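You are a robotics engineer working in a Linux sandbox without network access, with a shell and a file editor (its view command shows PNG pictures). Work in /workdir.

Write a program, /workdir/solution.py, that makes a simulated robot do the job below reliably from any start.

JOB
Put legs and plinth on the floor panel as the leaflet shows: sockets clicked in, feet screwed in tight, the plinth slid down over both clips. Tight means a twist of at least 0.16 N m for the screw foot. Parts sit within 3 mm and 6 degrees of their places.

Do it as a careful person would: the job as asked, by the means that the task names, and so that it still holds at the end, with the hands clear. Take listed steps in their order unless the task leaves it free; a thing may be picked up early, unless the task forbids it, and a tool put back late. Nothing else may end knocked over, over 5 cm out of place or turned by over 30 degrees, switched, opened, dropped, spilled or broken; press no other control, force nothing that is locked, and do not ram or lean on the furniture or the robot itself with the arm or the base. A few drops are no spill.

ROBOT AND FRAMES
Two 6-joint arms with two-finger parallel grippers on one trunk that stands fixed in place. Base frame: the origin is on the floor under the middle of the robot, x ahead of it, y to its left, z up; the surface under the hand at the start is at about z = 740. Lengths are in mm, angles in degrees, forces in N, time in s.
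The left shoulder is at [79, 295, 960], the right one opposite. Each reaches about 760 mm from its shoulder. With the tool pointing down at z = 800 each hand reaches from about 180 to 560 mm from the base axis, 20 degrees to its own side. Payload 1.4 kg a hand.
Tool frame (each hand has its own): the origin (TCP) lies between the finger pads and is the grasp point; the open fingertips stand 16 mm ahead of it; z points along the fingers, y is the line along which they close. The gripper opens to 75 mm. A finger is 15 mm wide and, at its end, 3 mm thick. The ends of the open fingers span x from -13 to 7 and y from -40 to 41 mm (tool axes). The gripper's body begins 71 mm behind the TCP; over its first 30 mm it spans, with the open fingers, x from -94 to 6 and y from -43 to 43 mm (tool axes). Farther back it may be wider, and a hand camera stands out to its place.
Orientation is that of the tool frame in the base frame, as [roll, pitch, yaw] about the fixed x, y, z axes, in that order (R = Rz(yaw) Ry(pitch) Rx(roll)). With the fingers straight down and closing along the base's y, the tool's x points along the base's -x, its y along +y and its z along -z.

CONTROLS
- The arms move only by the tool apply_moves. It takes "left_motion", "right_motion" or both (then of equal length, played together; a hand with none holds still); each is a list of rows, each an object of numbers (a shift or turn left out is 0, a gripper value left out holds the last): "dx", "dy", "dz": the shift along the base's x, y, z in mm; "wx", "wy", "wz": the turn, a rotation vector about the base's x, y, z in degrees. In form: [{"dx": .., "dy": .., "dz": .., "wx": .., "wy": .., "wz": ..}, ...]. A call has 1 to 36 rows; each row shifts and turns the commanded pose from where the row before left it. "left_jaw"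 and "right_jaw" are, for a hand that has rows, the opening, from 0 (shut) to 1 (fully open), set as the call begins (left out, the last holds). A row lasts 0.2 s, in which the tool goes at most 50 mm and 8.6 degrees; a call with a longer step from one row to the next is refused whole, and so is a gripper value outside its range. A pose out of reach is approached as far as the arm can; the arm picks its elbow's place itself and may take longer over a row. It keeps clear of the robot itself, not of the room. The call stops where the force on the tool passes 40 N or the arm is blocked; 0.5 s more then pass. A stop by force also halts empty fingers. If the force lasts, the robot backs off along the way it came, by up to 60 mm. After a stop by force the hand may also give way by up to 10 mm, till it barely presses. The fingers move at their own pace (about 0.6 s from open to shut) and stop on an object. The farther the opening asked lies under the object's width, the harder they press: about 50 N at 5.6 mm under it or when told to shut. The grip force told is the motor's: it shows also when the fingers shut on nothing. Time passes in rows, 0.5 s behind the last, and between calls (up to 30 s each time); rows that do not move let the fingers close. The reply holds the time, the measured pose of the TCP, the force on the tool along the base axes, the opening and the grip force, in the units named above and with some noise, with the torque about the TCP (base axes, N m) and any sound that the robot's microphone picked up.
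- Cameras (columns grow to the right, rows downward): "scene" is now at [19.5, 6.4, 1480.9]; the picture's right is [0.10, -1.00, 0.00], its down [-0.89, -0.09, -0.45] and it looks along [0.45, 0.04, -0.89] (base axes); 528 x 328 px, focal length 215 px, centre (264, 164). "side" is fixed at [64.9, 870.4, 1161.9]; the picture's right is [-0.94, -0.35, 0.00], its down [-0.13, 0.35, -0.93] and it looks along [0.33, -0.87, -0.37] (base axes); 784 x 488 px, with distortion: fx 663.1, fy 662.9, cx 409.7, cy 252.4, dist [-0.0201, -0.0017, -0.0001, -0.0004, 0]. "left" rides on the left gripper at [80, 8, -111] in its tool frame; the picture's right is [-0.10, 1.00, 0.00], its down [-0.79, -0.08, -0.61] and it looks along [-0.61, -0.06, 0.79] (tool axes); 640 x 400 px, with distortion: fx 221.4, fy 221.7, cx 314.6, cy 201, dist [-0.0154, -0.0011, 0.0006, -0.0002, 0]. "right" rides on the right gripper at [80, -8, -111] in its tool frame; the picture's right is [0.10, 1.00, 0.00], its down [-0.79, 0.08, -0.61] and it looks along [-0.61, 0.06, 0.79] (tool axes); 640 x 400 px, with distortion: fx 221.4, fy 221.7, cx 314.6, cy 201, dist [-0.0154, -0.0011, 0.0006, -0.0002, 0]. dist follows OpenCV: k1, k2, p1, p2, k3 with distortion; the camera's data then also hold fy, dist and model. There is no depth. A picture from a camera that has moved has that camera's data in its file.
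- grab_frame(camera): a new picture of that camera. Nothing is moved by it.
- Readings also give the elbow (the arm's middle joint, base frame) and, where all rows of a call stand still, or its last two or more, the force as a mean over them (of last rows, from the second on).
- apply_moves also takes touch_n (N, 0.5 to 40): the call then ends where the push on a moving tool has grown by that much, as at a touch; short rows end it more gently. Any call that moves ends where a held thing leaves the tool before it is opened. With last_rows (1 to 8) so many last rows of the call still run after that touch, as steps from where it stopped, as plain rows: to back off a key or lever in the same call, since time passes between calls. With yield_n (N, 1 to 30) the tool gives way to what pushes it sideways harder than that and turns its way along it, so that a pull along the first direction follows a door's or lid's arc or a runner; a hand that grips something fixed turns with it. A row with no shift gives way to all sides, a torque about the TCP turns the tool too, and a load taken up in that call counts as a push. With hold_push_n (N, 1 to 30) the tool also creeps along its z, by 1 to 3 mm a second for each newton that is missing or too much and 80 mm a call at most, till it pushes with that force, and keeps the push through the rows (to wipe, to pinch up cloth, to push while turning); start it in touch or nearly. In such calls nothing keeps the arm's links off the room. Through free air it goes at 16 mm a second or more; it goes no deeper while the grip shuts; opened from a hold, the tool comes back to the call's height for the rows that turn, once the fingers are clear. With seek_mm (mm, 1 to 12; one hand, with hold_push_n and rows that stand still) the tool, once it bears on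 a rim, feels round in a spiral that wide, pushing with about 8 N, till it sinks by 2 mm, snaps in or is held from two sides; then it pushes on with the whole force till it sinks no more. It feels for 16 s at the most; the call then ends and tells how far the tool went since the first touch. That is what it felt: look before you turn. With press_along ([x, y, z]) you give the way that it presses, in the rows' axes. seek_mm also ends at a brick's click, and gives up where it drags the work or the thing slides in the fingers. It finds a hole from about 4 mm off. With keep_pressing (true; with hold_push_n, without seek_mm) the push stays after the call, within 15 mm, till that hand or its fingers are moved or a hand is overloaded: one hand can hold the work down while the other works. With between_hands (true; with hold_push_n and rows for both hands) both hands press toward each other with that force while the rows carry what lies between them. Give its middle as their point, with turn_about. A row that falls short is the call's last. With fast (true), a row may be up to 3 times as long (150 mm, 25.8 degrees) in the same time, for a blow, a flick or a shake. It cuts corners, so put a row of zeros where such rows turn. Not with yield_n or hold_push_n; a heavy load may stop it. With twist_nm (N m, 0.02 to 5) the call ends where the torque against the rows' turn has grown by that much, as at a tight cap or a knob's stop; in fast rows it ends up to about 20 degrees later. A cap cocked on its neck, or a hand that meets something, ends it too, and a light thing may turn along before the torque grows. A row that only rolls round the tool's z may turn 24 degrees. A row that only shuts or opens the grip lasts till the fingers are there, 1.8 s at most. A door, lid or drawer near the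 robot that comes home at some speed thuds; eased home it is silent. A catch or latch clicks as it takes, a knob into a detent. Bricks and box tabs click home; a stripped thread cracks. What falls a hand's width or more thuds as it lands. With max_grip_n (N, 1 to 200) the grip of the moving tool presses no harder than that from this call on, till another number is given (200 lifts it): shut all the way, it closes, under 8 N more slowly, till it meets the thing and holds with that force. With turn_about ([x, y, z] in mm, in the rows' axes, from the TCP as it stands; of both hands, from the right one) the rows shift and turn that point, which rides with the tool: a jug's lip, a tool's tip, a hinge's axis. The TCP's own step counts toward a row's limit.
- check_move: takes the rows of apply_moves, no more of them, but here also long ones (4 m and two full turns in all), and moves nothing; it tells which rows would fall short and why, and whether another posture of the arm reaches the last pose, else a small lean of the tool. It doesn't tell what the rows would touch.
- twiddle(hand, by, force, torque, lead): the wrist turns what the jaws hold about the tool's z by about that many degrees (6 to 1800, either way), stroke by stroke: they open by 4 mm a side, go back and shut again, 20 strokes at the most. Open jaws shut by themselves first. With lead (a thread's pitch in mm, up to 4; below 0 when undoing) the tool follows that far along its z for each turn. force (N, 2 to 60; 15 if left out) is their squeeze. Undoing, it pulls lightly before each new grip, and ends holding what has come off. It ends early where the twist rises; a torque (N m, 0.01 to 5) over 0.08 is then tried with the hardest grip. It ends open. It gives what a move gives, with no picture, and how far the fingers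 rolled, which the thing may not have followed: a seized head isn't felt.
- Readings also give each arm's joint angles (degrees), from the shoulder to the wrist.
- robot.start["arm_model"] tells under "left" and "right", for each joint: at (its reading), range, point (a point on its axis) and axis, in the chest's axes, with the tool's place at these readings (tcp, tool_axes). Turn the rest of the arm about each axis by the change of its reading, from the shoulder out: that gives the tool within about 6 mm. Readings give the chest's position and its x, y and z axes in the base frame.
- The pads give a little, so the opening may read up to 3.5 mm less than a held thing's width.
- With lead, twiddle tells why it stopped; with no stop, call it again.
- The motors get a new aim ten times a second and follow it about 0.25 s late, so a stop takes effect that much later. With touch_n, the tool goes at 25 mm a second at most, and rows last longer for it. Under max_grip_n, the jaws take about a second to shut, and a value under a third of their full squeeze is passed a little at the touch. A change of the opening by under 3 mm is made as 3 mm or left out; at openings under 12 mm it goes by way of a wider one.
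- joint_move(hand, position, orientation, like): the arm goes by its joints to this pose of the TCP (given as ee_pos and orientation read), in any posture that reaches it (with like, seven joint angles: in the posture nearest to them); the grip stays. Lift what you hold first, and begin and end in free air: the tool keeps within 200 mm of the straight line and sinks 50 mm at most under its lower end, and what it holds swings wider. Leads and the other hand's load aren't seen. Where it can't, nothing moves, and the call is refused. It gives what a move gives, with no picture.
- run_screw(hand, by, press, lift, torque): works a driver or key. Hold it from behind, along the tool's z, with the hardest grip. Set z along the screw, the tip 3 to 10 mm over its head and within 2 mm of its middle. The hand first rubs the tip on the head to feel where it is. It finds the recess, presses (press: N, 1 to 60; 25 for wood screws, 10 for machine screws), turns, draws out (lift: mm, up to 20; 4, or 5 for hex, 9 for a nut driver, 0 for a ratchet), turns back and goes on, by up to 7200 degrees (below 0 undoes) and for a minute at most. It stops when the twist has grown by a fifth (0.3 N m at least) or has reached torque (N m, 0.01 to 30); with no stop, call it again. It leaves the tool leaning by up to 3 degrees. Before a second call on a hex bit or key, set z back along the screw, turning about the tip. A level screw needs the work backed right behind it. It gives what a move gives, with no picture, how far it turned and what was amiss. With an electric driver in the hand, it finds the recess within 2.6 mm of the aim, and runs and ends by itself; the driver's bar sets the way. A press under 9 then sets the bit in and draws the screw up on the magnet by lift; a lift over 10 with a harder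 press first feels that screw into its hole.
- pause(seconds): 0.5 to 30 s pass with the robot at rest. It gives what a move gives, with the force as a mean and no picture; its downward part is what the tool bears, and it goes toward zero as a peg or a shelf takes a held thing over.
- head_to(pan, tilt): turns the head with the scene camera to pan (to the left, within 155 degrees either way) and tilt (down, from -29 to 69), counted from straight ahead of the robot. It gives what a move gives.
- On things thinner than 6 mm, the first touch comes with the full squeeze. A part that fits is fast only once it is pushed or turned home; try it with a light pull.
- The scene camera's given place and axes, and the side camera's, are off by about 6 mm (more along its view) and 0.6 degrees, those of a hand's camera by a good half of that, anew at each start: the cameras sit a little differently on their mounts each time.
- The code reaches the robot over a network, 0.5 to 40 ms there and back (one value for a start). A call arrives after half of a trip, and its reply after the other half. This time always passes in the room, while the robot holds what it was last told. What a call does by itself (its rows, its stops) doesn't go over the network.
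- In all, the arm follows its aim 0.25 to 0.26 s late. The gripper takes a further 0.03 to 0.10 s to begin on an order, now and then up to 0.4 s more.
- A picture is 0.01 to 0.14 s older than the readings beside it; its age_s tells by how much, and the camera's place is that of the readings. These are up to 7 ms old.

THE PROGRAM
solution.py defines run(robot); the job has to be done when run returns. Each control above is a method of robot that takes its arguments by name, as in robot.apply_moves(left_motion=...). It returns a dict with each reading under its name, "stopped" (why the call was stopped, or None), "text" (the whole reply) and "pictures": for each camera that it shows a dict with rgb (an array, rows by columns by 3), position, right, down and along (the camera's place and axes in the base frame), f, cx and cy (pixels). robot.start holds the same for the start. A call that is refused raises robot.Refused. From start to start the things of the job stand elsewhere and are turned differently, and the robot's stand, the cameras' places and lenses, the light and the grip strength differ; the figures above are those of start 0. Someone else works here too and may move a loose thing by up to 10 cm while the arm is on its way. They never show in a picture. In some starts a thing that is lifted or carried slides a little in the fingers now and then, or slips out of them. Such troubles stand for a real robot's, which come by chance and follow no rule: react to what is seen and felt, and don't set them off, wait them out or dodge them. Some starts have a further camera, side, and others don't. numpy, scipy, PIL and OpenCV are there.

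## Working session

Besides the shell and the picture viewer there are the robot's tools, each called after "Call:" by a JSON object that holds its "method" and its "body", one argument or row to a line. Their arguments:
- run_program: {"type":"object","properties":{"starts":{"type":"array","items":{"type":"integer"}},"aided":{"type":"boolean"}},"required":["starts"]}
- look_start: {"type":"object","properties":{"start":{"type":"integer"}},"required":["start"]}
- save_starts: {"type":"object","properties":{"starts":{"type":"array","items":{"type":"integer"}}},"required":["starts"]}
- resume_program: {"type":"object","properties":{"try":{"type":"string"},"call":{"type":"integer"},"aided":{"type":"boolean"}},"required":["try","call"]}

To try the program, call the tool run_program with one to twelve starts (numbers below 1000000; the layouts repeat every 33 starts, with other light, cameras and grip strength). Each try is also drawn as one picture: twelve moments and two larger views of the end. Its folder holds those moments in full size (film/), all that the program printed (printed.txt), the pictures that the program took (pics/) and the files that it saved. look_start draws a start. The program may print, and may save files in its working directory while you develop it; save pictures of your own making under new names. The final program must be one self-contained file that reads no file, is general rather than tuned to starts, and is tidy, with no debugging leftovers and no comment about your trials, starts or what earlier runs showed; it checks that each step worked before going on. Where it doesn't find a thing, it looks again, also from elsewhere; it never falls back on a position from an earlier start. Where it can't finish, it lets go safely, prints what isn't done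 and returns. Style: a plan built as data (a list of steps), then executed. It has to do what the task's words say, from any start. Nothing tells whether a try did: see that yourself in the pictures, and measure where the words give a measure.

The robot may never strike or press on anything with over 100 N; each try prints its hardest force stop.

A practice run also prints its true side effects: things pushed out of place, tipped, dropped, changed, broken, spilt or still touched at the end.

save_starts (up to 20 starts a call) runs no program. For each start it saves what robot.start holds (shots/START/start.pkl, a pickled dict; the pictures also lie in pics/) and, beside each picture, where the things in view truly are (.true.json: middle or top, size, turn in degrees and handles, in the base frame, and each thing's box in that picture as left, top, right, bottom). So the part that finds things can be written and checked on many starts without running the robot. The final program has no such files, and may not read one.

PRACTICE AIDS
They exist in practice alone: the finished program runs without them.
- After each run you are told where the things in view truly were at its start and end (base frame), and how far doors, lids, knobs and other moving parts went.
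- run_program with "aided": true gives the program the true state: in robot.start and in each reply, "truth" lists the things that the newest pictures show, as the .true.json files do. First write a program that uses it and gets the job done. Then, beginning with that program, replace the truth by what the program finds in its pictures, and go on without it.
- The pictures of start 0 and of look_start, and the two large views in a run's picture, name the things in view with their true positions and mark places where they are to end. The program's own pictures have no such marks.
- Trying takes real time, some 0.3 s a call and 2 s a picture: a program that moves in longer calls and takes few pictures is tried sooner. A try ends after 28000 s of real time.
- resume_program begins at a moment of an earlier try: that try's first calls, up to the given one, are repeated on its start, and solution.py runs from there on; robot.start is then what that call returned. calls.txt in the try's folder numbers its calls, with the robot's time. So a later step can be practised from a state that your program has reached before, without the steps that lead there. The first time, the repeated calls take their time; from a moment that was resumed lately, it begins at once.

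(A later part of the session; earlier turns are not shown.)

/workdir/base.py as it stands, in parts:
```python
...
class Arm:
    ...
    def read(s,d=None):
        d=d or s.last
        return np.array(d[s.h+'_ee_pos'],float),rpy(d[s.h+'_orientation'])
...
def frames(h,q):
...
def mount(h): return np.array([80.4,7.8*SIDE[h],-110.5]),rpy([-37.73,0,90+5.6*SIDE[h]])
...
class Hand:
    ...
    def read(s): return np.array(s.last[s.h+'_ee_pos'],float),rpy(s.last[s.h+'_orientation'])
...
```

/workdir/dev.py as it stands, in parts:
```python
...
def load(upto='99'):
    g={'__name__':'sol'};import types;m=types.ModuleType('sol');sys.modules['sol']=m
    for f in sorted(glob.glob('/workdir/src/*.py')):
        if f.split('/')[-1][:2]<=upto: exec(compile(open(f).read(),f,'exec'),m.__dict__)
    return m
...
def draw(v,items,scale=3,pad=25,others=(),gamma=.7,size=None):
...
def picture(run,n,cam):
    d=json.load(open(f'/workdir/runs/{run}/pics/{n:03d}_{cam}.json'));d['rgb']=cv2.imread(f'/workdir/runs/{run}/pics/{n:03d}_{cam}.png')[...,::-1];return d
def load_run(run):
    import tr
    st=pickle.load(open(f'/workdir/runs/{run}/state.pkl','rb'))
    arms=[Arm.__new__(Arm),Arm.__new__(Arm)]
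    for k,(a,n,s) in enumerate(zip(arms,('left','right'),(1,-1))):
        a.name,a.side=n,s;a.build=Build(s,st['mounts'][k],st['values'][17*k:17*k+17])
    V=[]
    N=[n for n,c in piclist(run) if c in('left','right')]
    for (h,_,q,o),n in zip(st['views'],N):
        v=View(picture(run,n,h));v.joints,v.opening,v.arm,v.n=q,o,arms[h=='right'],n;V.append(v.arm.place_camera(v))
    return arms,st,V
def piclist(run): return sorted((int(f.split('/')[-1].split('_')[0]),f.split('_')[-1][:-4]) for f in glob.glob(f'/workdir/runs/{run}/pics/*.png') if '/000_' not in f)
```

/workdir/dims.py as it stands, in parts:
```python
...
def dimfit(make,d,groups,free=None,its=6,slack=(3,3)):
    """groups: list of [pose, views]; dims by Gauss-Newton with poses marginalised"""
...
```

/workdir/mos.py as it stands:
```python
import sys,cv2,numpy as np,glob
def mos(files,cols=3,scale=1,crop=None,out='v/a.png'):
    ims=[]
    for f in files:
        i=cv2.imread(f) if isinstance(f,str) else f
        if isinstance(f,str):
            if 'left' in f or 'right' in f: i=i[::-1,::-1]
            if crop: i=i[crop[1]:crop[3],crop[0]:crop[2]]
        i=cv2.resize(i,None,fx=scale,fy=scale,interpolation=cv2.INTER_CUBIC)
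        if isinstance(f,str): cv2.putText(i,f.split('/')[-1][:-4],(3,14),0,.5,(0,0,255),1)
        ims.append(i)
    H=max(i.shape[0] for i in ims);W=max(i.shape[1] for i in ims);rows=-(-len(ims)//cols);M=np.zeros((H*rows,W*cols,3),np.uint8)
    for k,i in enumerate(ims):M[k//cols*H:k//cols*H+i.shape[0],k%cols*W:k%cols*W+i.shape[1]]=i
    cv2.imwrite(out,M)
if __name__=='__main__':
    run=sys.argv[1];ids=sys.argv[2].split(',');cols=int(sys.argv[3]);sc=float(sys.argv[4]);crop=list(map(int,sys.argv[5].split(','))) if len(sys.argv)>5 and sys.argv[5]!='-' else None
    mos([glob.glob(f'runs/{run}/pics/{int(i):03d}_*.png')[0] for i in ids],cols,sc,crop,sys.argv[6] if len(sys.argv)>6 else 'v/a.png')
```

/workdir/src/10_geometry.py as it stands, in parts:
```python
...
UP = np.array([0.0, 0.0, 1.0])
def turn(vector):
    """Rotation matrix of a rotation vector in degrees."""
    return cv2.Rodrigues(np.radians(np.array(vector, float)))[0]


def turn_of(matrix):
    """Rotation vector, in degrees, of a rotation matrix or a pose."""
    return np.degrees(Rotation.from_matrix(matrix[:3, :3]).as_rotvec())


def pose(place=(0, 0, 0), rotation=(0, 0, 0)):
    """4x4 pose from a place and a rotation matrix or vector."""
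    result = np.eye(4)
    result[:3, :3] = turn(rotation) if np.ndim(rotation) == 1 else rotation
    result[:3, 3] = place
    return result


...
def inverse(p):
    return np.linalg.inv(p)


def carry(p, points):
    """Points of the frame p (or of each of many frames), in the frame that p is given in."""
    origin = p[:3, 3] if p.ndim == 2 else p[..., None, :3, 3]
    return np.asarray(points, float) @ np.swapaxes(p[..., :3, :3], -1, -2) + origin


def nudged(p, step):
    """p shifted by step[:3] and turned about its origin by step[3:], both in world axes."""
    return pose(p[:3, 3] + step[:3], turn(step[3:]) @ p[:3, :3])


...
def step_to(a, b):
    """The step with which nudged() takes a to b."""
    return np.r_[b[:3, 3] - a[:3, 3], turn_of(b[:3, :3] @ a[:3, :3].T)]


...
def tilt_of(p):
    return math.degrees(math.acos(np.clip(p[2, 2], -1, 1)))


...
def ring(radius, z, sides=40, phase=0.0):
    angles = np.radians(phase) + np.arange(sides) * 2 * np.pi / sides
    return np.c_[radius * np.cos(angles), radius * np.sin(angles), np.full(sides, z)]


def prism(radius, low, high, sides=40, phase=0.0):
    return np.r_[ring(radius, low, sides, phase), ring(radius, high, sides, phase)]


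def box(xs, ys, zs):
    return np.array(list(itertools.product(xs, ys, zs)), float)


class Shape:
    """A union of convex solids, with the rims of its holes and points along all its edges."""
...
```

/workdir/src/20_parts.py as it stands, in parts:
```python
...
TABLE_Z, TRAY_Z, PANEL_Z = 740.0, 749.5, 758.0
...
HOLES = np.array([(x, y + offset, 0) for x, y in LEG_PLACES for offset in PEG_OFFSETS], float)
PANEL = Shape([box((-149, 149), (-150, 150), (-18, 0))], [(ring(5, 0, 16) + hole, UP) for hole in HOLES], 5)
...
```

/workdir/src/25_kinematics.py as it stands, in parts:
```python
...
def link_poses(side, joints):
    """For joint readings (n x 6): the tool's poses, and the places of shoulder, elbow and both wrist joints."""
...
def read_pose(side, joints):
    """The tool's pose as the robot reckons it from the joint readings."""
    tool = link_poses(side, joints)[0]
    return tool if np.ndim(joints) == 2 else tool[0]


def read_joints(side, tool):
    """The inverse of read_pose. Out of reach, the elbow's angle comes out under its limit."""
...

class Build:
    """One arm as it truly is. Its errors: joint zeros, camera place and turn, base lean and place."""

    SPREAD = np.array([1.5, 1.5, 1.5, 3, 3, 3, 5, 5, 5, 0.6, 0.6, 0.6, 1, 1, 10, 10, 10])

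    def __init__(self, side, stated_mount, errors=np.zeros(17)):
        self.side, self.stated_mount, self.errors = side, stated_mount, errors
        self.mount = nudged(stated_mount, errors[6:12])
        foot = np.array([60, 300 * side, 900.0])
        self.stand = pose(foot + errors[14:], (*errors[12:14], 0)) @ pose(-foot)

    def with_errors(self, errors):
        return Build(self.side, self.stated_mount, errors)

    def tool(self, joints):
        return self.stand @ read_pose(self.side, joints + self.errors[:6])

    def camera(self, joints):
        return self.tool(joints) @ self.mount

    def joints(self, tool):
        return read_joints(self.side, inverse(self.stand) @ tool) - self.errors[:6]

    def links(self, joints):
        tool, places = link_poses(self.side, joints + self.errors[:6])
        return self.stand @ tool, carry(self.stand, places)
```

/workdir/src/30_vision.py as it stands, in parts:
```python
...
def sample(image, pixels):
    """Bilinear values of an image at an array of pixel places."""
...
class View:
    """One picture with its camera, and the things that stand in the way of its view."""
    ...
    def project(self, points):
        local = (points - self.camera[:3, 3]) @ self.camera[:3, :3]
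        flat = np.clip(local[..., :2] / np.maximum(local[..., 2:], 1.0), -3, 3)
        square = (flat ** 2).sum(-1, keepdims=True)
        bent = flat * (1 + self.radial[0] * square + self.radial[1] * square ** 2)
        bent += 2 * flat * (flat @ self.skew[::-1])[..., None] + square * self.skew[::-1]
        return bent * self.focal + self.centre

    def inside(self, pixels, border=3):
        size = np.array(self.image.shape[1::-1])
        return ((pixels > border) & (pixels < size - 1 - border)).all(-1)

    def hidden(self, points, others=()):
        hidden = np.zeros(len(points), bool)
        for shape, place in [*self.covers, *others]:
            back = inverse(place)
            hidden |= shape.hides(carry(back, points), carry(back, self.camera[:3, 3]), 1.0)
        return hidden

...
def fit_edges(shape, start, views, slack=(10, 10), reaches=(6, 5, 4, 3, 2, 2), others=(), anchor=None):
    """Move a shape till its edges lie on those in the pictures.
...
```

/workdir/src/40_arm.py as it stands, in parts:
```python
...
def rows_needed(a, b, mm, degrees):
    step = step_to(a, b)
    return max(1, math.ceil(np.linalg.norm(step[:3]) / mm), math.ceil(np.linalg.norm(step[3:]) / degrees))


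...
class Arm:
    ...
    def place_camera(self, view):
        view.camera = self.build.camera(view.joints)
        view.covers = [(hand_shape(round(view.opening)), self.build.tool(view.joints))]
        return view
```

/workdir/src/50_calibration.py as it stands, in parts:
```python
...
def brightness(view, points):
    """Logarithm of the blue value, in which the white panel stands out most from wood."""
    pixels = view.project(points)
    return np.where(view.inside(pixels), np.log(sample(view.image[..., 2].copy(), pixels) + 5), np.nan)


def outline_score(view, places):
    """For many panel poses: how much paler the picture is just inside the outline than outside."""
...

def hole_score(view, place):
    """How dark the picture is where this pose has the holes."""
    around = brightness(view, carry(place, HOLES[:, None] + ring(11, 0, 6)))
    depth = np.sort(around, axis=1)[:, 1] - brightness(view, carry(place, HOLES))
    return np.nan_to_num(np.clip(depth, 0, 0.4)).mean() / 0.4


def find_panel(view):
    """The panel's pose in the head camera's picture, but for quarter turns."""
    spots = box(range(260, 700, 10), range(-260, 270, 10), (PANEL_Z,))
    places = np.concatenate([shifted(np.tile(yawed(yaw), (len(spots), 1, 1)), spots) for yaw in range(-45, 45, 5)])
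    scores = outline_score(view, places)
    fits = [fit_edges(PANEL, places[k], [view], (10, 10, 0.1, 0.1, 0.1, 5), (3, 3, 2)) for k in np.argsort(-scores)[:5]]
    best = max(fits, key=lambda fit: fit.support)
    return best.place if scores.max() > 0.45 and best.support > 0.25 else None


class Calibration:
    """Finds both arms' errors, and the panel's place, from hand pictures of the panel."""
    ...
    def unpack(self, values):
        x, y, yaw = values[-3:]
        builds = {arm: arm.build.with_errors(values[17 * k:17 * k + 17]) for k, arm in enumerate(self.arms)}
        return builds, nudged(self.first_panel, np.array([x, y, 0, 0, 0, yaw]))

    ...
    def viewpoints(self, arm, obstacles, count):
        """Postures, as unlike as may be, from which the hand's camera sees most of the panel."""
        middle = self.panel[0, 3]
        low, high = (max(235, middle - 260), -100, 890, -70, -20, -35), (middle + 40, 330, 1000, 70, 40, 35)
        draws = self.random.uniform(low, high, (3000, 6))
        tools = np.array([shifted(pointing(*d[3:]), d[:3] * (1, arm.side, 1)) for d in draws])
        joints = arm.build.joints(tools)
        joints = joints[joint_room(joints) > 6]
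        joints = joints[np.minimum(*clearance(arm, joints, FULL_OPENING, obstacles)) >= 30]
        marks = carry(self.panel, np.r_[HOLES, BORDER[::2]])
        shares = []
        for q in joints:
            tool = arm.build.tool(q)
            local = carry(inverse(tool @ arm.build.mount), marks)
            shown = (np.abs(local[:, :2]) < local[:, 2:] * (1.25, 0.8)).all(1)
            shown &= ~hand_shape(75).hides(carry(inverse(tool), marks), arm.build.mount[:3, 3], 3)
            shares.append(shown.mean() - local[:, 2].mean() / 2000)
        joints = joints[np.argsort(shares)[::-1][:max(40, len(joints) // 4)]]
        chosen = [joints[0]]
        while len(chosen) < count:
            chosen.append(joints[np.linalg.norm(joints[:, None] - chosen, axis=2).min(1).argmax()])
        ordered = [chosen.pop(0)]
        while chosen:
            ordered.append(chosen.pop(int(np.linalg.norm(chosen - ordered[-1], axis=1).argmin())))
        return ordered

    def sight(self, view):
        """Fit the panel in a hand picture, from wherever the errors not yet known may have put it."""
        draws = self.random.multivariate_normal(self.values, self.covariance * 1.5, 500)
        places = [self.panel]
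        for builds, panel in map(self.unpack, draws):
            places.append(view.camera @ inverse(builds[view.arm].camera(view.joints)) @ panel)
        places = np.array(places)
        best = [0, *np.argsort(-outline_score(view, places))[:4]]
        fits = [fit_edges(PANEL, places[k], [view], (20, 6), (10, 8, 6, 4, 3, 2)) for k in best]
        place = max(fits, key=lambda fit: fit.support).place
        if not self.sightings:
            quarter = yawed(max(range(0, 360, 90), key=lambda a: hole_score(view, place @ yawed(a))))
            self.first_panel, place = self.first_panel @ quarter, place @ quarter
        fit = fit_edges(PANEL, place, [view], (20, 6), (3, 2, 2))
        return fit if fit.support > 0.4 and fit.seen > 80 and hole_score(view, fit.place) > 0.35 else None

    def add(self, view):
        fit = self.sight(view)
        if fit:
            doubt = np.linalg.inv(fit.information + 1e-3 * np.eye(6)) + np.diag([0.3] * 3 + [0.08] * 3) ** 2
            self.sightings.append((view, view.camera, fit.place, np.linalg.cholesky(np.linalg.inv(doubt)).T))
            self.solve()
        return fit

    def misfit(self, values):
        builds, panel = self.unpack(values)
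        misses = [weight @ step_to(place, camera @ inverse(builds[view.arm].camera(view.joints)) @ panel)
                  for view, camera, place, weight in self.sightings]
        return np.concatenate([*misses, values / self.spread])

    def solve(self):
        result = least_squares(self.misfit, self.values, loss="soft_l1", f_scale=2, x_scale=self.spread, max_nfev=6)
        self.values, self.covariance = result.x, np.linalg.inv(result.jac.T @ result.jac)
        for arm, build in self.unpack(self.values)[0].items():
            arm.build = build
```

```bash
cd /workdir; cat > t7.py <<'E'
from dev import *
import base
def grav(h,q):
    p,R,P,A=base.frames(h,q)
    C=[(P[1]+P[2])/2,(P[2]+P[3])/2,(P[3]+P[4])/2,P[4]+R[:,2]*30,P[4]+R[:,2]*75+R[:,0]*12];M=[1.47,.98,.47,.4,.7];J=[1,2,3,4,5]
    return np.array([sum(m*9.81e-3*np.cross(c-P[i],[0,0,-1])@A[i] for c,m,j in zip(C,M,J) if j>=i) for i in range(6)])
D={}
for s in (0,4,9,20,23):
    arms,st,V=load_run(f'008_start{s}')
    for a in arms:
        d=[];last=None
        for v in V:
            if v.arm is not a: continue
            rng=np.random.default_rng(0);P=np.array([st['panel']]+[nudged(st['panel'],rng.normal(0,[6,6,6,1,1,1])) for _ in range(300)])
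            F=[fit_edges(PANEL,P[k],[v],(20,6),(6,4,3,2,2,2)) for k in [0,*np.argsort(-outline_score(v,P))[:5]]];f=max(F,key=lambda f:f.support*f.seen**.3)
            if f.support>.5: d.append((v.joints,v.camera,f.place,f.information,grav(a.name,v.joints),np.sign(v.joints-last) if last is not None else np.zeros(6),v.n))
            last=v.joints
        D[s,a.name]=(a.build.stated_mount,st['panel'],d)
pickle.dump(D,open('D.pkl','wb'))
E
python3 t7.py; cat > t8.py <<'E'
from dev import *
D=pickle.load(open('D.pkl','rb'))
for (s,h),(m,P,d) in D.items():
    side=1 if h=='left' else -1
    W=[np.linalg.cholesky(np.linalg.inv(np.linalg.inv(x[3]+1e-3*np.eye(6))+np.diag([.3]*3+[.08]*3)**2)).T for x in d]
    def f(x,mode):
        b=Build(side,m,x[:17]);r=[]
        for (q,c,pl,I,g,dr,n),w in zip(d,W):
            e=('g' in mode)*x[17:23]*g/[1,7,4,1,1,1]+('b' in mode)*x[23:29]*np.tanh(g/.05)+('d' in mode)*x[29:35]*dr+('s' in mode)*x[35:41]*(q-[20,10,100,60,90,0])/57
            r.append(w@step_to(pl,c@inverse(b.camera(q+e))@P))
        return np.r_[np.ravel(r),x[:17]/Build.SPREAD/1.3,x[17:]/1.5]
    out=[]
    for mode in ['','g','b','d','s','gb']:
        r=least_squares(f,np.zeros(41),args=(mode,),loss='soft_l1',f_scale=2,max_nfev=25);out.append(f'{mode}:{r.cost:.0f}')
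        if mode in ('gb',): x=r.x
        if mode=='':x0=r.x
    print(s,h,len(d),*out,'\n   0:',x0[:6],x0[12:17],'\n  gb:',x[:6],x[12:17],'g',x[18:22],'b',x[24:29])
E
python3 t8.py
```

```text
0 left 14 :95 g:48 b:76 d:57 s:48 gb:37 
   0: [-0.44  0.19 -1.16 -2.46 -0.53  2.39] [ 0.23 -0.7  -8.46  4.27 -7.88] 
  gb: [-0.33 -0.41 -0.63 -3.5  -0.61  2.55] [ 0.07 -0.82 -7.94  5.63 -1.65] g [0.55 0.82 0.41 0.36] b [-0.24 -0.37 -0.04  0.17 -0.04]
0 right 14 :59 g:42 b:50 d:35 s:42 gb:34 
   0: [-0.2   0.35 -1.16 -0.49 -0.95  1.21] [-0.42 -0.34  3.14  3.37 -5.43] 
  gb: [-0.21 -0.13 -0.44 -0.84 -0.96  1.23] [-0.35 -0.31  3.45  3.18 -2.75] g [ 0.28  0.01  0.34 -0.15] b [-0.08 -0.26  0.01  0.14  0.15]
4 left 14 :205 g:141 b:174 d:184 s:141 gb:129 
   0: [-0.84  0.17 -2.8   9.01 -1.22 -4.79] [  0.52  -0.73  11.21  -0.96 -21.92] 
  gb: [-0.74 -0.59 -1.82  9.12 -1.21 -4.67] [  0.36  -0.71  11.5   -0.46 -19.96] g [0.72 0.05 0.65 0.18] b [-0.34 -1.03  0.    0.19  0.19]
4 right 14 :75 g:42 b:47 d:67 s:42 gb:38 
   0: [-0.58  0.74 -1.34  5.32 -2.11 -0.93] [-0.88 -0.62  4.29  4.2  -9.55] 
  gb: [-0.57  0.31 -0.46  4.8  -2.11 -0.88] [-0.72 -0.7   4.51  4.05 -5.44] g [ 0.25 -0.11  0.29  0.61] b [ 0.18 -0.27  0.11  0.03  0.14]
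9 left 14 :121 g:41 b:56 d:78 s:58 gb:27 
   0: [-0.55  0.87  0.31 -0.63 -1.96  0.33] [ 0.4  -1.21  6.81  1.07 -2.2 ] 
  gb: [-0.38  0.31 -0.12 -1.22 -1.85  0.53] [ 0.2  -1.43  6.96  2.2   2.42] g [0.28 0.89 0.18 0.09] b [ 0.18 -0.07  0.09  0.16  0.14]
9 right 14 :99 g:56 b:75 d:65 s:62 gb:50 
   0: [-0.07  0.74 -1.63  0.07  1.15  0.04] [-0.26 -0.61 -3.74  3.84 -7.82] 
  gb: [ 0.07 -0.   -0.99 -1.18  1.25  0.26] [-0.02 -0.87 -3.69  2.41 -0.26] g [0.45 1.09 0.25 0.16] b [-0.   -0.58  0.05  0.12  0.19]
20 left 14 :88 g:53 b:65 d:60 s:55 gb:45 
   0: [ 0.06  0.94 -0.59 -0.88  0.04  0.64] [ 0.28 -1.19  3.75  2.74 -4.99] 
  gb: [ 0.11  0.15  0.08 -1.26  0.06  0.71] [ 0.22 -1.25  4.12  3.07 -2.21] g [ 0.41 -0.2   0.66  0.05] b [ 0.09  0.05 -0.05  0.14  0.15]
20 right 14 :63 g:39 b:46 d:59 s:43 gb:26 
   0: [ 0.7   0.77 -0.52  0.27  2.02  1.09] [-0.23 -0.69  7.36  2.79 -2.09] 
  gb: [ 0.63 -0.02 -1.07  1.14  2.01  1.08] [ 0.02 -0.87  6.85  3.35 -4.95] g [0.42 0.43 0.61 0.14] b [-0.01 -0.62 -0.11  0.15  0.3 ]
23 left 14 :85 g:46 b:50 d:73 s:49 gb:31 
   0: [ 0.16  1.31 -0.8   2.45  0.76 -0.67] [ 0.31 -1.21  8.62 -1.54 -5.92] 
  gb: [ 0.24  0.52 -0.86  1.96  0.81 -0.57] [ 0.11 -1.41  8.5  -1.17 -1.53] g [0.37 0.86 0.24 0.23] b [ 0.31 -0.5   0.05  0.18  0.1 ]
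23 right 14 :96 g:81 b:82 d:71 s:84 gb:79 
   0: [-0.47  1.78 -0.49  3.63 -1.38 -1.44] [-0.4  -1.62 13.13  0.37 -6.3 ] 
  gb: [-0.42  1.03 -0.34  3.34 -1.31 -1.39] [-0.18 -1.79 13.02  0.57 -4.54] g [0.15 0.26 0.12 0.56] b [ 0.59 -0.2   0.12  0.01 -0.08]
```

```bash
cd /workdir; cat > t9.py <<'E'
from dev import *
D=pickle.load(open('D.pkl','rb'))
for (s,h) in ((4,'left'),(23,'right')):
    m,P,d=D[s,h];side=1 if h=='left' else -1
    W=[np.linalg.cholesky(np.linalg.inv(np.linalg.inv(x[3]+1e-3*np.eye(6))+np.diag([.3]*3+[.08]*3)**2)).T for x in d]
    def f(x,raw=False,k=1):
        b=Build(side,m,x[:17]);r=[]
        for (q,c,pl,I,g,dr,n),w in zip(d,W):
            e=x[17:23]*g/[1,7,4,1,1,1]+x[23:29]*np.tanh(g/.05)
            st=step_to(pl,c@inverse(b.camera(q+e))@P);r.append(w@st)
            if raw: print(n,st,np.linalg.norm(w@st).round(1),q.round(),g.round(2)[1:])
        return np.r_[np.ravel(r),x[:17]/Build.SPREAD/k,x[17:23]/1,x[23:]/.3]
    for k in (1,5):
        r=least_squares(f,np.zeros(29),args=(False,k),loss='cauchy',f_scale=2,max_nfev=60);print(r.cost,r.x)
    f(r.x,True)
E
python3 t9.py
```

```text
59.43961899471226 [-0.75 -0.23 -0.42  5.53 -1.19 -4.68 -1.01  0.65 -0.39 -0.44  0.14  0.09  0.37 -0.69 11.9   0.19 -3.83 -0.    0.35  0.66  0.32  0.37  0.01 -0.   -0.01 -0.02  0.07  0.16
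  0.02]
55.842032980069014 [-0.75 -0.26 -0.57  5.68 -1.19 -4.62 -1.05  0.77 -0.48 -0.44  0.15  0.15  0.36 -0.7  11.91  0.18 -4.59  0.    0.36  0.66  0.32  0.37  0.01  0.   -0.   -0.    0.07  0.16
  0.02]
7 [-0.03  0.32 -0.37  0.02  0.02  0.04] 1.4 [ -9. -33. 144.  35.  69. -23.] [ 1.27  5.88  0.82  0.16 -0.  ]
10 [-0.36  0.18  0.17 -0.04  0.03  0.05] 1.3 [ 54. -12. 132.  24. 108.  17.] [ 3.99  5.76  0.86 -0.14  0.01]
12 [ 0.06 -0.4  -0.34 -0.01 -0.12 -0.07] 1.9 [ 67.  24.  90.  73. 126.  59.] [ 8.22  4.79 -0.23 -0.32  0.03]
15 [-8.81  5.55 -7.98  0.65  0.61 -0.24] 36.9 [41. 55. 39. 77. 80. 99.] [12.23  5.28  0.25  0.19 -0.01]
17 [-0.37 -0.6  -0.15  0.07 -0.06 -0.16] 2.3 [ 5. 21. 96. 65. 52. 30.] [ 7.86  4.87 -0.1   0.42 -0.04]
20 [ 0.17  0.29 -0.05 -0.16  0.05  0.02] 1.0 [ 34. -16. 126.  40.  76.  96.] [ 3.55  5.85  0.79  0.2  -0.04]
23 [-0.04 -0.01  0.    0.05  0.01 -0.05] 0.6 [ 43.  40.  63.  69. 114. -28.] [10.77  5.24  0.15 -0.29  0.03]
25 [ 0.13 -1.39 -0.59 -0.19 -0.04 -0.05] 2.3 [ -5.  28.  85.  77.  54. -72.] [ 8.73  4.72 -0.31  0.3  -0.03]
28 [ 0.23  0.71 -0.    0.04 -0.08  0.03] 2.1 [11. 17. 97. 37. 95. 14.] [ 8.19  5.76  0.73 -0.03 -0.  ]
30 [-0.05  0.01  0.2  -0.03  0.08  0.03] 1.0 [12. 16. 99. 59. 91. 16.] [ 7.44  5.08  0.08  0.02 -0.  ]
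32 [0.92 0.85 1.46 0.27 0.01 0.08] 3.5 [ 13.   5. 113.  68.  88.  16.] [ 5.46  4.69 -0.25  0.04 -0.  ]
35 [-1.06 -0.25  0.74 -0.01  0.18 -0.16] 2.8 [-30.  15. 102.  69.  95. -16.] [ 6.88  4.73 -0.24 -0.08  0.  ]
37 [0.21 1.02 0.62 0.05 0.1  0.08] 1.8 [-23.  23.  89.  62.  91. -19.] [ 8.44  5.12  0.08 -0.04  0.  ]
39 [-0.95  1.54  2.06 -0.23 -0.01  0.03] 1.4 [-19.  21.  92.  39.  83. -13.] [8.73 5.73 0.7  0.05 0.  ]
56.84858112924415 [-0.46  1.29 -0.41  3.71 -1.25 -1.44 -2.65  0.21 -2.6  -0.31 -0.14 -0.06 -0.17 -1.65 13.12  1.17 -5.24 -0.    0.19 -0.02  0.22  0.14 -0.04 -0.    0.04 -0.02  0.16  0.11
 -0.08]
53.33286975281676 [-0.47  1.36 -0.56  3.81 -1.25 -1.45 -2.76  0.15 -2.85 -0.31 -0.14 -0.06 -0.16 -1.67 13.04  1.24 -5.92 -0.    0.18  0.01  0.19  0.12 -0.05 -0.    0.   -0.    0.16  0.11
 -0.08]
42 [ 0.17 -0.49 -0.37  0.07 -0.02 -0.13] 2.3 [ 17.  14.  93.  57.  68. -45.] [ 7.53  5.48  0.39  0.18 -0.01]
44 [-0.1   0.31  0.15  0.17  0.21  0.05] 1.6 [ 55.  27.  72.  73. 108.  -9.] [ 9.02  5.21  0.14 -0.21  0.03]
47 [-4.89 -0.73  1.3  -0.49  0.03 -0.28] 14.5 [ 62.  11. 115.  29. 134.  21.] [ 6.88  5.28  0.55 -0.38  0.04]
49 [-1.38  2.28 -0.42  0.19 -0.01  0.22] 6.9 [ 30. -30. 151.  17.  85.  18.] [ 1.63  5.91  1.03  0.06 -0.02]
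52 [-1.37  2.47 -0.11 -0.05 -0.1   0.25] 7.5 [ 13.   0. 108.  78.  80.  42.] [ 4.88  4.87 -0.22  0.16 -0.01]
54 [-0.03 -0.31  0.12 -0.15  0.04  0.01] 1.5 [39. 53. 38. 81. 77. 45.] [11.95  5.13  0.15  0.2  -0.02]
57 [ 0.03 -0.04 -0.23  0.22  0.2   0.16] 2.6 [ 55.  21.  97.  44. 110. 110.] [ 8.5   5.46  0.52 -0.14 -0.03]
60 [-0.43  2.   -0.88  0.02  0.12  0.29] 2.7 [ -9. -43. 149.  36.  65. -57.] [0.23 6.01 0.92 0.16 0.03]
62 [ 0.73  0.17 -0.25  0.15 -0.17 -0.07] 2.1 [11. 16. 98. 37. 95. 11.] [ 8.01  5.72  0.7  -0.03 -0.  ]
65 [ 0.31 -0.25 -0.27 -0.03 -0.12 -0.17] 2.0 [12. 16. 99. 61. 91. 13.] [7.34 5.01 0.02 0.01 0.  ]
67 [ 0.1  -0.94  1.35 -0.25 -0.03 -0.05] 1.7 [ 12.   5. 113.  70.  88.  13.] [ 5.34  4.63 -0.3   0.04  0.  ]
69 [ 0.25  2.59 -0.56  0.09 -0.06  0.05] 3.6 [-30.  14. 102.  71.  96. -18.] [ 6.81  4.69 -0.29 -0.09  0.  ]
72 [ 0.27  1.17 -1.   -0.17 -0.15 -0.22] 1.7 [-24.  23.  90.  64.  91. -22.] [ 8.35  5.07  0.03 -0.05  0.  ]
74 [ 1.15  1.95 -0.51  0.51 -0.07  0.11] 1.4 [-19.  20.  93.  40.  83. -16.] [8.63 5.68 0.65 0.05 0.  ]
```

```bash
cd /workdir; python3 - <<'E'
s=open('src/25_kinematics.py').read()
s=s[:s.index('class Build')]+'''class Build:
    """One arm as it truly is. Its errors: joint zeros (6), the camera's place and turn (6),
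    the base's lean and place (5), and how much more than usual four joints give under weight."""

    SPREAD = np.array([1, 1, 1, 3, 3, 3, 4, 4, 4, 0.5, 0.5, 0.5, 1, 1, 10, 10, 10, 0.03, 0.06, 0.2, 0.2])
    USUAL_GIVE = np.array([0.05, 0.12, 0.33, 0.25])

    def __init__(self, side, stated_mount, errors=np.zeros(len(SPREAD))):
        self.side, self.stated_mount, self.errors = side, stated_mount, errors
        self.mount = nudged(stated_mount, errors[6:12])
        foot = np.array([60, 300 * side, 900.0])
        self.stand = pose(foot + errors[14:17], (*errors[12:14], 0)) @ pose(-foot)

    def with_errors(self, errors):
        return Build(self.side, self.stated_mount, errors)

    def offsets(self, joints):
        """What the joints' true angles have over their readings."""
        _, shoulder, elbow, pitch, roll, _ = np.radians(np.moveaxis(joints, -1, 0))
        lean = shoulder + elbow + pitch
        at_wrist = np.sin(lean) * (0.97 + 0.63 * np.sin(roll))
        at_elbow = at_wrist + 5.1 * np.sin(shoulder + elbow - 0.24)
        torques = np.stack([at_elbow + 8.5 * np.sin(shoulder), at_elbow, at_wrist,
                            -0.63 * np.cos(roll) * np.cos(lean)], -1)
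        result = np.zeros_like(joints) + self.errors[:6]
        result[..., 1:5] += torques * (self.USUAL_GIVE + self.errors[17:]) + 0.12 * np.tanh(torques / 0.08)
        return result

    def tool(self, joints):
        return self.stand @ read_pose(self.side, joints + self.offsets(joints))

    def camera(self, joints):
        return self.tool(joints) @ self.mount

    def joints(self, tool):
        true = read_joints(self.side, inverse(self.stand) @ tool)
        return true - self.offsets(true - self.offsets(true - self.errors[:6]))

    def links(self, joints):
        tool, places = link_poses(self.side, joints + self.offsets(joints))
        return self.stand @ tool, carry(self.stand, places)
'''
open('src/25_kinematics.py','w').write(s)
s=open('src/50_calibration.py').read()
s=s.replace("builds = {arm: arm.build.with_errors(values[17 * k:17 * k + 17]) for k, arm in enumerate(self.arms)}","builds = {arm: arm.build.with_errors(errors) for arm, errors in zip(self.arms, np.split(values[:-3], 2))}")
s=s.replace('loss="soft_l1", f_scale=2, x_scale=self.spread, max_nfev=6','loss="cauchy", f_scale=3, x_scale=self.spread, max_nfev=8')
open('src/50_calibration.py','w').write(s)
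s=open('dev.py').read()
s=s.replace("a.build=Build(s,st['mounts'][k],st['values'][17*k:17*k+17])","a.build=Build(s,st['mounts'][k],np.resize(np.r_[np.split(st['values'][:-3],2)[k],0,0,0,0],21))")
open('dev.py','w').write(s)
E
cat > recal.py <<'E'
from dev import *
for run in sys.argv[1:]:
    arms,st,V=load_run(run);t=time.time()
    for a in arms:a.build=a.build.with_errors(np.zeros(21))
    cal=Calibration(arms,find_panel(View(picture(run,[n for n,c in piclist(run) if c=='scene'][0],'scene'))));sup=[]
    for v in V:
        f=cal.add(v.arm.place_camera(v));sup.append(round(float(f.support),2) if f else 0)
    r=cal.misfit(cal.values)[:-45].reshape(-1,6);print(run,sup,np.linalg.norm(r,axis=1).round(1),round(time.time()-t));print(np.array(np.split(cal.values[:-3],2)))
    st.update(values=cal.values,panel=cal.panel);pickle.dump(st,open(f'runs/{run}/state.pkl','wb'))
E
python3 recal.py 008_start{0,4,9,20,23}
```

```text
008_start0 [0, 0.72, 0.84, 0.83, 0.88, 0.74, 0.78, 0.87, 0.72, 0.77, 0.65, 0.68, 0.7, 0, 0.69, 0.82, 0.83, 0.85, 0.91, 0.84, 0.73, 0.91, 0.83, 0.85, 0.8, 0.68, 0.7, 0] [ 1.4  3.   2.7  2.   3.5  1.5  1.   2.9  3.1 13.6  2.4  2.8  1.   1.5  0.8  2.3  1.7  2.1  4.1  1.6  3.   3.   3.9  1.6  1.2] 29
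[[-0.26 -0.44 -0.49 -3.75 -0.5   2.55 -2.97  2.32 -0.94 -0.23  0.08 -0.15  0.06 -0.88 -9.19  5.67 -0.71  0.01 -0.   -0.15  0.11]
 [-0.26 -0.32 -0.75 -1.12 -0.94  1.23  6.09 -0.15 -4.52  0.47  0.28  0.03 -0.3  -0.43  1.77  3.91 -2.01 -0.01 -0.07 -0.21 -0.11]]
008_start4 [0, 0.78, 0.87, 0.87, 0.77, 0.76, 0.9, 0.72, 0.77, 0.79, 0.67, 0.59, 0.65, 0, 0.64, 0.62, 0.67, 0.75, 0.72, 0.82, 0.66, 0.61, 0.7, 0.73, 0.6, 0.53, 0.56, 0] [ 2.   1.2 35.6  2.9  1.2  1.4  2.1  1.8  0.7  2.6  4.6  1.5  2.   2.7  0.8  3.9  1.7  3.3  2.   3.   3.   3.1  2.2  3.1  1.3] 28
[[-0.81 -0.18 -0.22  5.41 -1.21 -4.65 -1.06  0.95 -0.4  -0.38  0.07  0.07  0.43 -0.73 10.47 -0.27 -3.03  0.   -0.02 -0.02  0.13]
 [-0.42  0.31 -1.09  4.56 -2.13 -0.85 -1.44 -1.19  2.34 -0.38  0.22  0.02 -0.7  -0.75  4.34  2.99 -4.55 -0.01 -0.05 -0.16  0.14]]
008_start9 [0.86, 0.8, 0.89, 0.83, 0.81, 0.73, 0.72, 0.76, 0.71, 0.72, 0.77, 0.83, 0.77, 0.69, 0.75, 0.82, 0.73, 0.68, 0.6, 0.75, 0.82, 0.62, 0.68, 0.7, 0.83, 0.69, 0.61, 0] [1.2 2.8 3.5 0.9 1.8 1.3 2.4 1.7 0.5 4.3 3.9 1.8 0.8 1.7 0.5 1.1 3.4 4.5 3.5 2.9 2.3 2.  3.  4.6 3.1 1.6 2.8] 29
[[-0.44  0.31 -0.07 -1.24 -1.84  0.54  1.34  2.15 -1.73 -0.01 -0.   -0.08  0.17 -1.5   6.61  0.93  2.3  -0.01  0.07 -0.11  0.1 ]
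 [ 0.18 -0.17 -0.74 -1.32  1.21  0.26 -2.26 -1.23  0.51  0.19 -0.2   0.05 -0.05 -0.95 -2.92  1.33  0.02  0.01  0.01 -0.01  0.06]]
008_start20 [0, 0.42, 0, 0, 0, 0, 0, 0, 0, 0, 0, 0, 0, 0, 0, 0, 0, 0, 0, 0, 0, 0, 0, 0, 0, 0, 0, 0] [92.3] 7
[[ 0.07  0.03 -0.01 -0.83  0.29 -0.55  0.07  0.1   0.36 -0.02  0.01  0.01  0.06  0.05  0.37 -1.18 -2.02  0.   -0.    0.    0.  ]
 [ 0.    0.    0.   -0.   -0.   -0.    0.    0.    0.   -0.    0.   -0.    0.    0.   -0.   -0.    0.   -0.    0.    0.   -0.  ]]
008_start23 [0, 0.76, 0.68, 0, 0.81, 0.84, 0.85, 0.79, 0.66, 0.69, 0.84, 0.8, 0.7, 0, 0.79, 0.85, 0.66, 0.77, 0.67, 0.87, 0.77, 0.64, 0.76, 0.83, 0.68, 0.72, 0.7, 0] [1.7 2.1 2.1 2.1 1.4 2.6 1.9 2.7 3.4 1.6 0.9 3.1 2.4 3.  6.2 6.  2.1 1.5 3.9 2.4 3.7 2.6 2.8 1. ] 25
[[ 0.15  0.73 -0.83  1.68  0.78 -0.61 -4.42 -1.31 -2.02 -0.01  0.2   0.05  0.18 -1.49  7.25 -1.18 -1.27 -0.01  0.03 -0.17  0.12]
 [-0.39  0.83 -0.67  3.79 -1.34 -1.45 -2.65  0.25 -1.43 -0.29 -0.15 -0.04 -0.23 -1.59 13.34  1.42 -4.88 -0.01 -0.07 -0.08  0.01]]
```

```bash
cd /workdir; python3 - <<'E'
s=open('src/10_geometry.py').read()
s=s.replace('''    """p shifted by step[:3] and turned about its origin by step[3:], both in world axes."""
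    return pose(p[:3, 3] + step[:3], turn(step[3:]) @ p[:3, :3])
''','''    """p shifted by step[:3] and turned about its origin by step[3:], in world axes (also for many steps)."""
    step = np.asarray(step, float)
    result = np.broadcast_to(p, (*step.shape[:-1], 4, 4)).copy()
    result[..., :3, :3] = Rotation.from_rotvec(step[..., 3:], True).as_matrix() @ p[..., :3, :3]
    result[..., :3, 3] += step[..., :3]
    return result
''')
open('src/10_geometry.py','w').write(s)
s=open('src/30_vision.py').read()
s+='''

def scatter_search(score, start, covariance, count=400, rounds=4, keep=5):
    """Poses about start that score best, by ever narrower random draws about the best so far."""
    random = np.random.default_rng(0)
    steps = np.zeros((1, 6))
    for level in range(rounds):
        draws = random.multivariate_normal(np.zeros(6), covariance * 0.25 ** level, count)
        steps = np.r_[steps, steps[np.arange(count) % len(steps)] + draws]
        steps = steps[np.argsort(-score(nudged(start, steps)))[:max(keep, count // 12 // 2 ** level)]]
    return nudged(start, steps[:keep])
'''
open('src/30_vision.py','w').write(s)
s=open('src/50_calibration.py').read()
a=s.index('def hole_score');b=s.index('def find_panel')
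s=s[:a]+'''def hole_score(view, places):
    """For one or many panel poses: how dark the picture is where they have the holes."""
    around = brightness(view, carry(places, (HOLES[:, None] + ring(11, 0, 6)).reshape(-1, 3)))
    around = np.sort(around.reshape(*around.shape[:-1], len(HOLES), 6))[..., 1]
    return np.nan_to_num(np.clip(around - brightness(view, carry(places, HOLES)), 0, 0.4)).mean(-1) / 0.4


'''+s[b:]
a=s.index('        draws = self.random.multivariate_normal(self.values');b=s.index('    def add(')
s=s[:a]+'''        draws = map(self.unpack, self.random.multivariate_normal(self.values, self.covariance, 60))
        steps = [step_to(self.panel, view.camera @ inverse(builds[view.arm].camera(view.joints)) @ panel)
                 for builds, panel in draws]
        covariance = 2 * np.cov(np.transpose(steps)) + np.diag([3, 3, 3, 0.5, 0.5, 0.5]) ** 2
        options = []
        for quarter in map(yawed, range(0, 360, 360 if self.sightings else 90)):
            starts = scatter_search(lambda places: outline_score(view, places) + hole_score(view, places),
                                    self.panel @ quarter, covariance, 800)
            for start in starts[::2]:
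                fit = fit_edges(PANEL, start, [view], (20, 6), (6, 4, 3, 2, 2, 2))
                options.append((fit.support + hole_score(view, fit.place), len(options), fit, quarter))
        merit, _, fit, quarter = max(options)
        if fit.support < 0.5 or fit.seen < 80 or merit < (0.9 if self.sightings else 1.3):
            return None
        self.first_panel = self.first_panel @ quarter
        return fit

'''+s[b:]
s=s.replace("shares.append(shown.mean() - local[:, 2].mean() / 2000)","shares.append(shown @ (carry(tool, arm.build.mount[:3, 3])[2] - PANEL_Z) ** 0.5 / np.linalg.norm(local, axis=1))") if 0 else s
s=s.replace("            shares.append(shown.mean() - local[:, 2].mean() / 2000)\n","            steepness = (carry(tool, arm.build.mount[:3, 3])[2] - PANEL_Z) / np.linalg.norm(local, axis=1)\n            shares.append(shown @ steepness)\n")
s=s.replace("sample(view.image[..., 2].copy(), pixels)","sample(view.image, pixels)[..., 2]")
open('src/50_calibration.py','w').write(s)
s=open('src/40_arm.py').read()
s=s.replace('''    step = step_to(a, b)
    return np.array([nudged(a, step * (k + 1) / count) for k in range(count)])''','''    return nudged(a, np.outer(np.arange(1, count + 1) / count, step_to(a, b)))''')
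open('src/40_arm.py','w').write(s)
E
python3 recal.py 008_start{0,20,23} | grep -v "^ *\["
```

```text
008_start0 [0.75, 0.72, 0.84, 0.83, 0.88, 0.75, 0.78, 0.87, 0.73, 0.78, 0.76, 0.68, 0.7, 0.79, 0.69, 0.82, 0.83, 0.85, 0.91, 0.84, 0.73, 0.91, 0.83, 0.85, 0.79, 0.68, 0.7, 0.74] [2.7 0.9 2.3 2.6 1.9 3.9 1.8 0.9 3.4 3.  5.1 3.  2.6 0.9 0.6 1.5 0.8 2.4 1.8 2.  4.2 1.6 3.5 2.7 4.1 1.7 1.2 2.7] 29
008_start20 [0.78, 0.74, 0.82, 0.71, 0.81, 0.8, 0.84, 0.8, 0.69, 0.73, 0.71, 0.74, 0.78, 0.6, 0.77, 0.79, 0.85, 0.63, 0.72, 0.65, 0.55, 0.57, 0.65, 0.62, 0.75, 0.58, 0.54, 0] [2.4 2.1 1.1 4.2 2.1 7.5 1.8 2.1 1.5 4.2 5.5 2.2 2.  0.9 2.  2.1 1.7 2.  2.7 2.4 3.1 0.6 0.8 4.6 3.8 1.7 1.4] 34
008_start23 [0.83, 0.76, 0.68, 0.82, 0.81, 0.84, 0.85, 0.79, 0.67, 0.69, 0.84, 0.8, 0.7, 0.74, 0.79, 0.85, 0.66, 0.77, 0.67, 0.87, 0.77, 0.64, 0.77, 0.83, 0.68, 0.72, 0.69, 0] [2.6 1.9 1.7 1.7 2.  2.4 1.  3.9 1.4 2.7 3.3 1.8 0.8 2.1 3.1 2.4 3.  6.2 6.  2.1 1.4 3.9 2.4 3.7 2.6 2.8 1. ] 33
```

```bash
cd /workdir; python3 recal.py 008_start{4,9} >/dev/null; cat >> dev.py <<'E'
def more_views(run,arms,opening=75):
    V=[]
    for n,c in piclist(run):
        if c in('left','right'):
            a=arms[c=='right'];v=View(picture(run,n,c));v.joints=read_joints(a.side,v.stated@inverse(a.build.stated_mount));v.opening,v.arm,v.n=opening,a,n;V.append(a.place_camera(v))
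    return V
def near(V,p,d=330): return [v for v in V if np.linalg.norm(v.camera[:3,3]-p)<d and v.inside(v.project(np.array(p,float))) and not v.hidden(np.array([p],float))[0]]
E
sed -i 's/^S.PIXEL_CENTRE.*//' dims.py; cat > t10.py <<'E'
from dims import *
arms,st,V=load_run('008_start0');V+=more_views('004_start0',arms)+more_views('006_start0',arms)[:9]
off=np.array([9,5,0.])+0*st['panel'][:3,3];off=st['panel'][:3,3]-[418,-4,758];print(off)
def tube(R,L,h,hx,r): return Shape([prism(hx,0,h,6,30),prism(R,h,L)],[(ring(r,L),UP)])
def clip(R,r,H,n,n0,n1,e,t,w,t0,t1): return Shape([prism(R,0,H),box((-n,n),(R,e-t),(n0,n1)),box((-w,w),(e-t,e),(t0,t1))],[(ring(r,H),UP),(ring(r,0),-UP)])
def foot(R,H,t,r): return Shape([prism(R,H-t,H),prism(r,0,H-t)])
def best(sh,p,yaws,tilts=(0,),d=330):
    p=np.array(p)+off;vs=near(V,p+[0,0,10],d);F=[fit_edges(sh,pose(p,turn([t*np.cos(a),t*np.sin(a),0])@turn([0,0,y])),vs,(5,8)) for y in yaws for t in tilts for a in (np.arange(0,6.2,1.05) if t else [0])]
    f=max(F,key=lambda f:f.support);print(len(vs),f.support,f.place[:3,3]-off,turn_of(f.place),tilt_of(f.place));return f.place,vs
ims=[]
d=dict(R=16.5,L=90,h=18,hx=15,r=12);T,vs=best(tube(**d),[553,254,740],range(0,60,10));T2,vs2=best(tube(**d),[217,418,749],range(0,60,10))
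G=[[T,[v]] for v in vs]+[[T2,[v]] for v in vs2];d=dimfit(tube,d,G,['R','h','hx','r']);G.sort(key=lambda g:np.linalg.norm(g[1][0].camera[:3,3]-g[0][:3,3]));ims+=[draw(g[1][0],[(tube(**d),g[0])],size=400,pad=10) for g in G[:4]]
d=dict(R=21,r=17,H=14,n=3,n0=2,n1=12,e=37,t=3,w=9,t0=0,t1=14);G=[]
for p,y in (([517,-223,747],141),([528,-331,745],41)):
    T,vs=best(clip(**d),p,[y,y+180],(18,));G+=[[T,[v]] for v in vs]
d=dimfit(clip,d,G,['r','H','n','n0','n1','e','t','w','t0','t1']);G.sort(key=lambda g:np.linalg.norm(g[1][0].camera[:3,3]-g[0][:3,3]));ims+=[draw(g[1][0],[(clip(**d),g[0])],size=400,pad=10) for g in G[:4]]
d=dict(R=27,H=42,t=12,r=11);G=[]
for p in ([414,-304,749],[268,-223,750],[355,-223,750]):
    T,vs=best(foot(**d),p,[0],d=450);G+=[[T,vs]]
d=dimfit(foot,d,G,['R','t','r']);vs=sorted(G[0][1],key=lambda v:(v.camera[2,3]-770)/np.linalg.norm(v.camera[:3,3]-G[0][0][:3,3]));ims+=[draw(v,[(foot(**d),G[0][0])],size=400,pad=10) for v in vs[:4]]
mos(ims,4)
E
python3 t10.py
```

```text
[7.57 5.1  0.  ]
3 0.486749996234505 [552.74 254.86 740.95] [-0.73 -0.51 41.48] 0.8744435637759709
3 0.453245854649448 [218.42 417.58 749.49] [-0.96 -0.46 38.75] 1.0404076192283283
{'R': 16.39, 'L': 90.0, 'h': 18.57, 'hx': 15.03, 'r': 12.33} sd [0.06 0.26 0.12 0.08] sup [0.53 0.66 0.6  0.69 0.61 0.67] 0.6241500598940027
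4 0.22549579297727856 [ 516.49 -223.34  745.61] [ 17.64  15.8  140.33] 18.11909658578205
6 0.229353271571398 [ 525.06 -331.66  744.22] [-17.71  17.16  41.64] 24.115545094294202
{'R': 21.0, 'r': 16.78, 'H': 13.41, 'n': 3.3, 'n0': 2.64, 'n1': 12.71, 'e': 36.87, 't': 3.07, 'w': 8.97, 't0': -0.74, 't1': 13.7} sd [0.07 0.16 0.14 0.38 0.27 0.18 0.16 0.17 0.33 0.3 ] sup [0.22 0.32 0.24 0.29 0.32 0.32 0.25 0.22] 0.2806846911512609
7 0.6615618451175559 [ 413.25 -303.46  748.86] [-0.31  0.96 -0.11] 1.011574926078339
8 0.6301129145030409 [ 266.74 -222.08  749.1 ] [ 0.33  1.55 -0.19] 1.5818566006459462
14 0.624806245734922 [ 354.31 -222.08  749.24] [ 0.65  0.63 -0.9 ] 0.9010062236692995
{'R': 26.94, 'H': 42.0, 't': 12.22, 'r': 10.77} sd [0.02 0.09 0.15] sup [0.67 0.63 0.63] 0.6420142109275745
```

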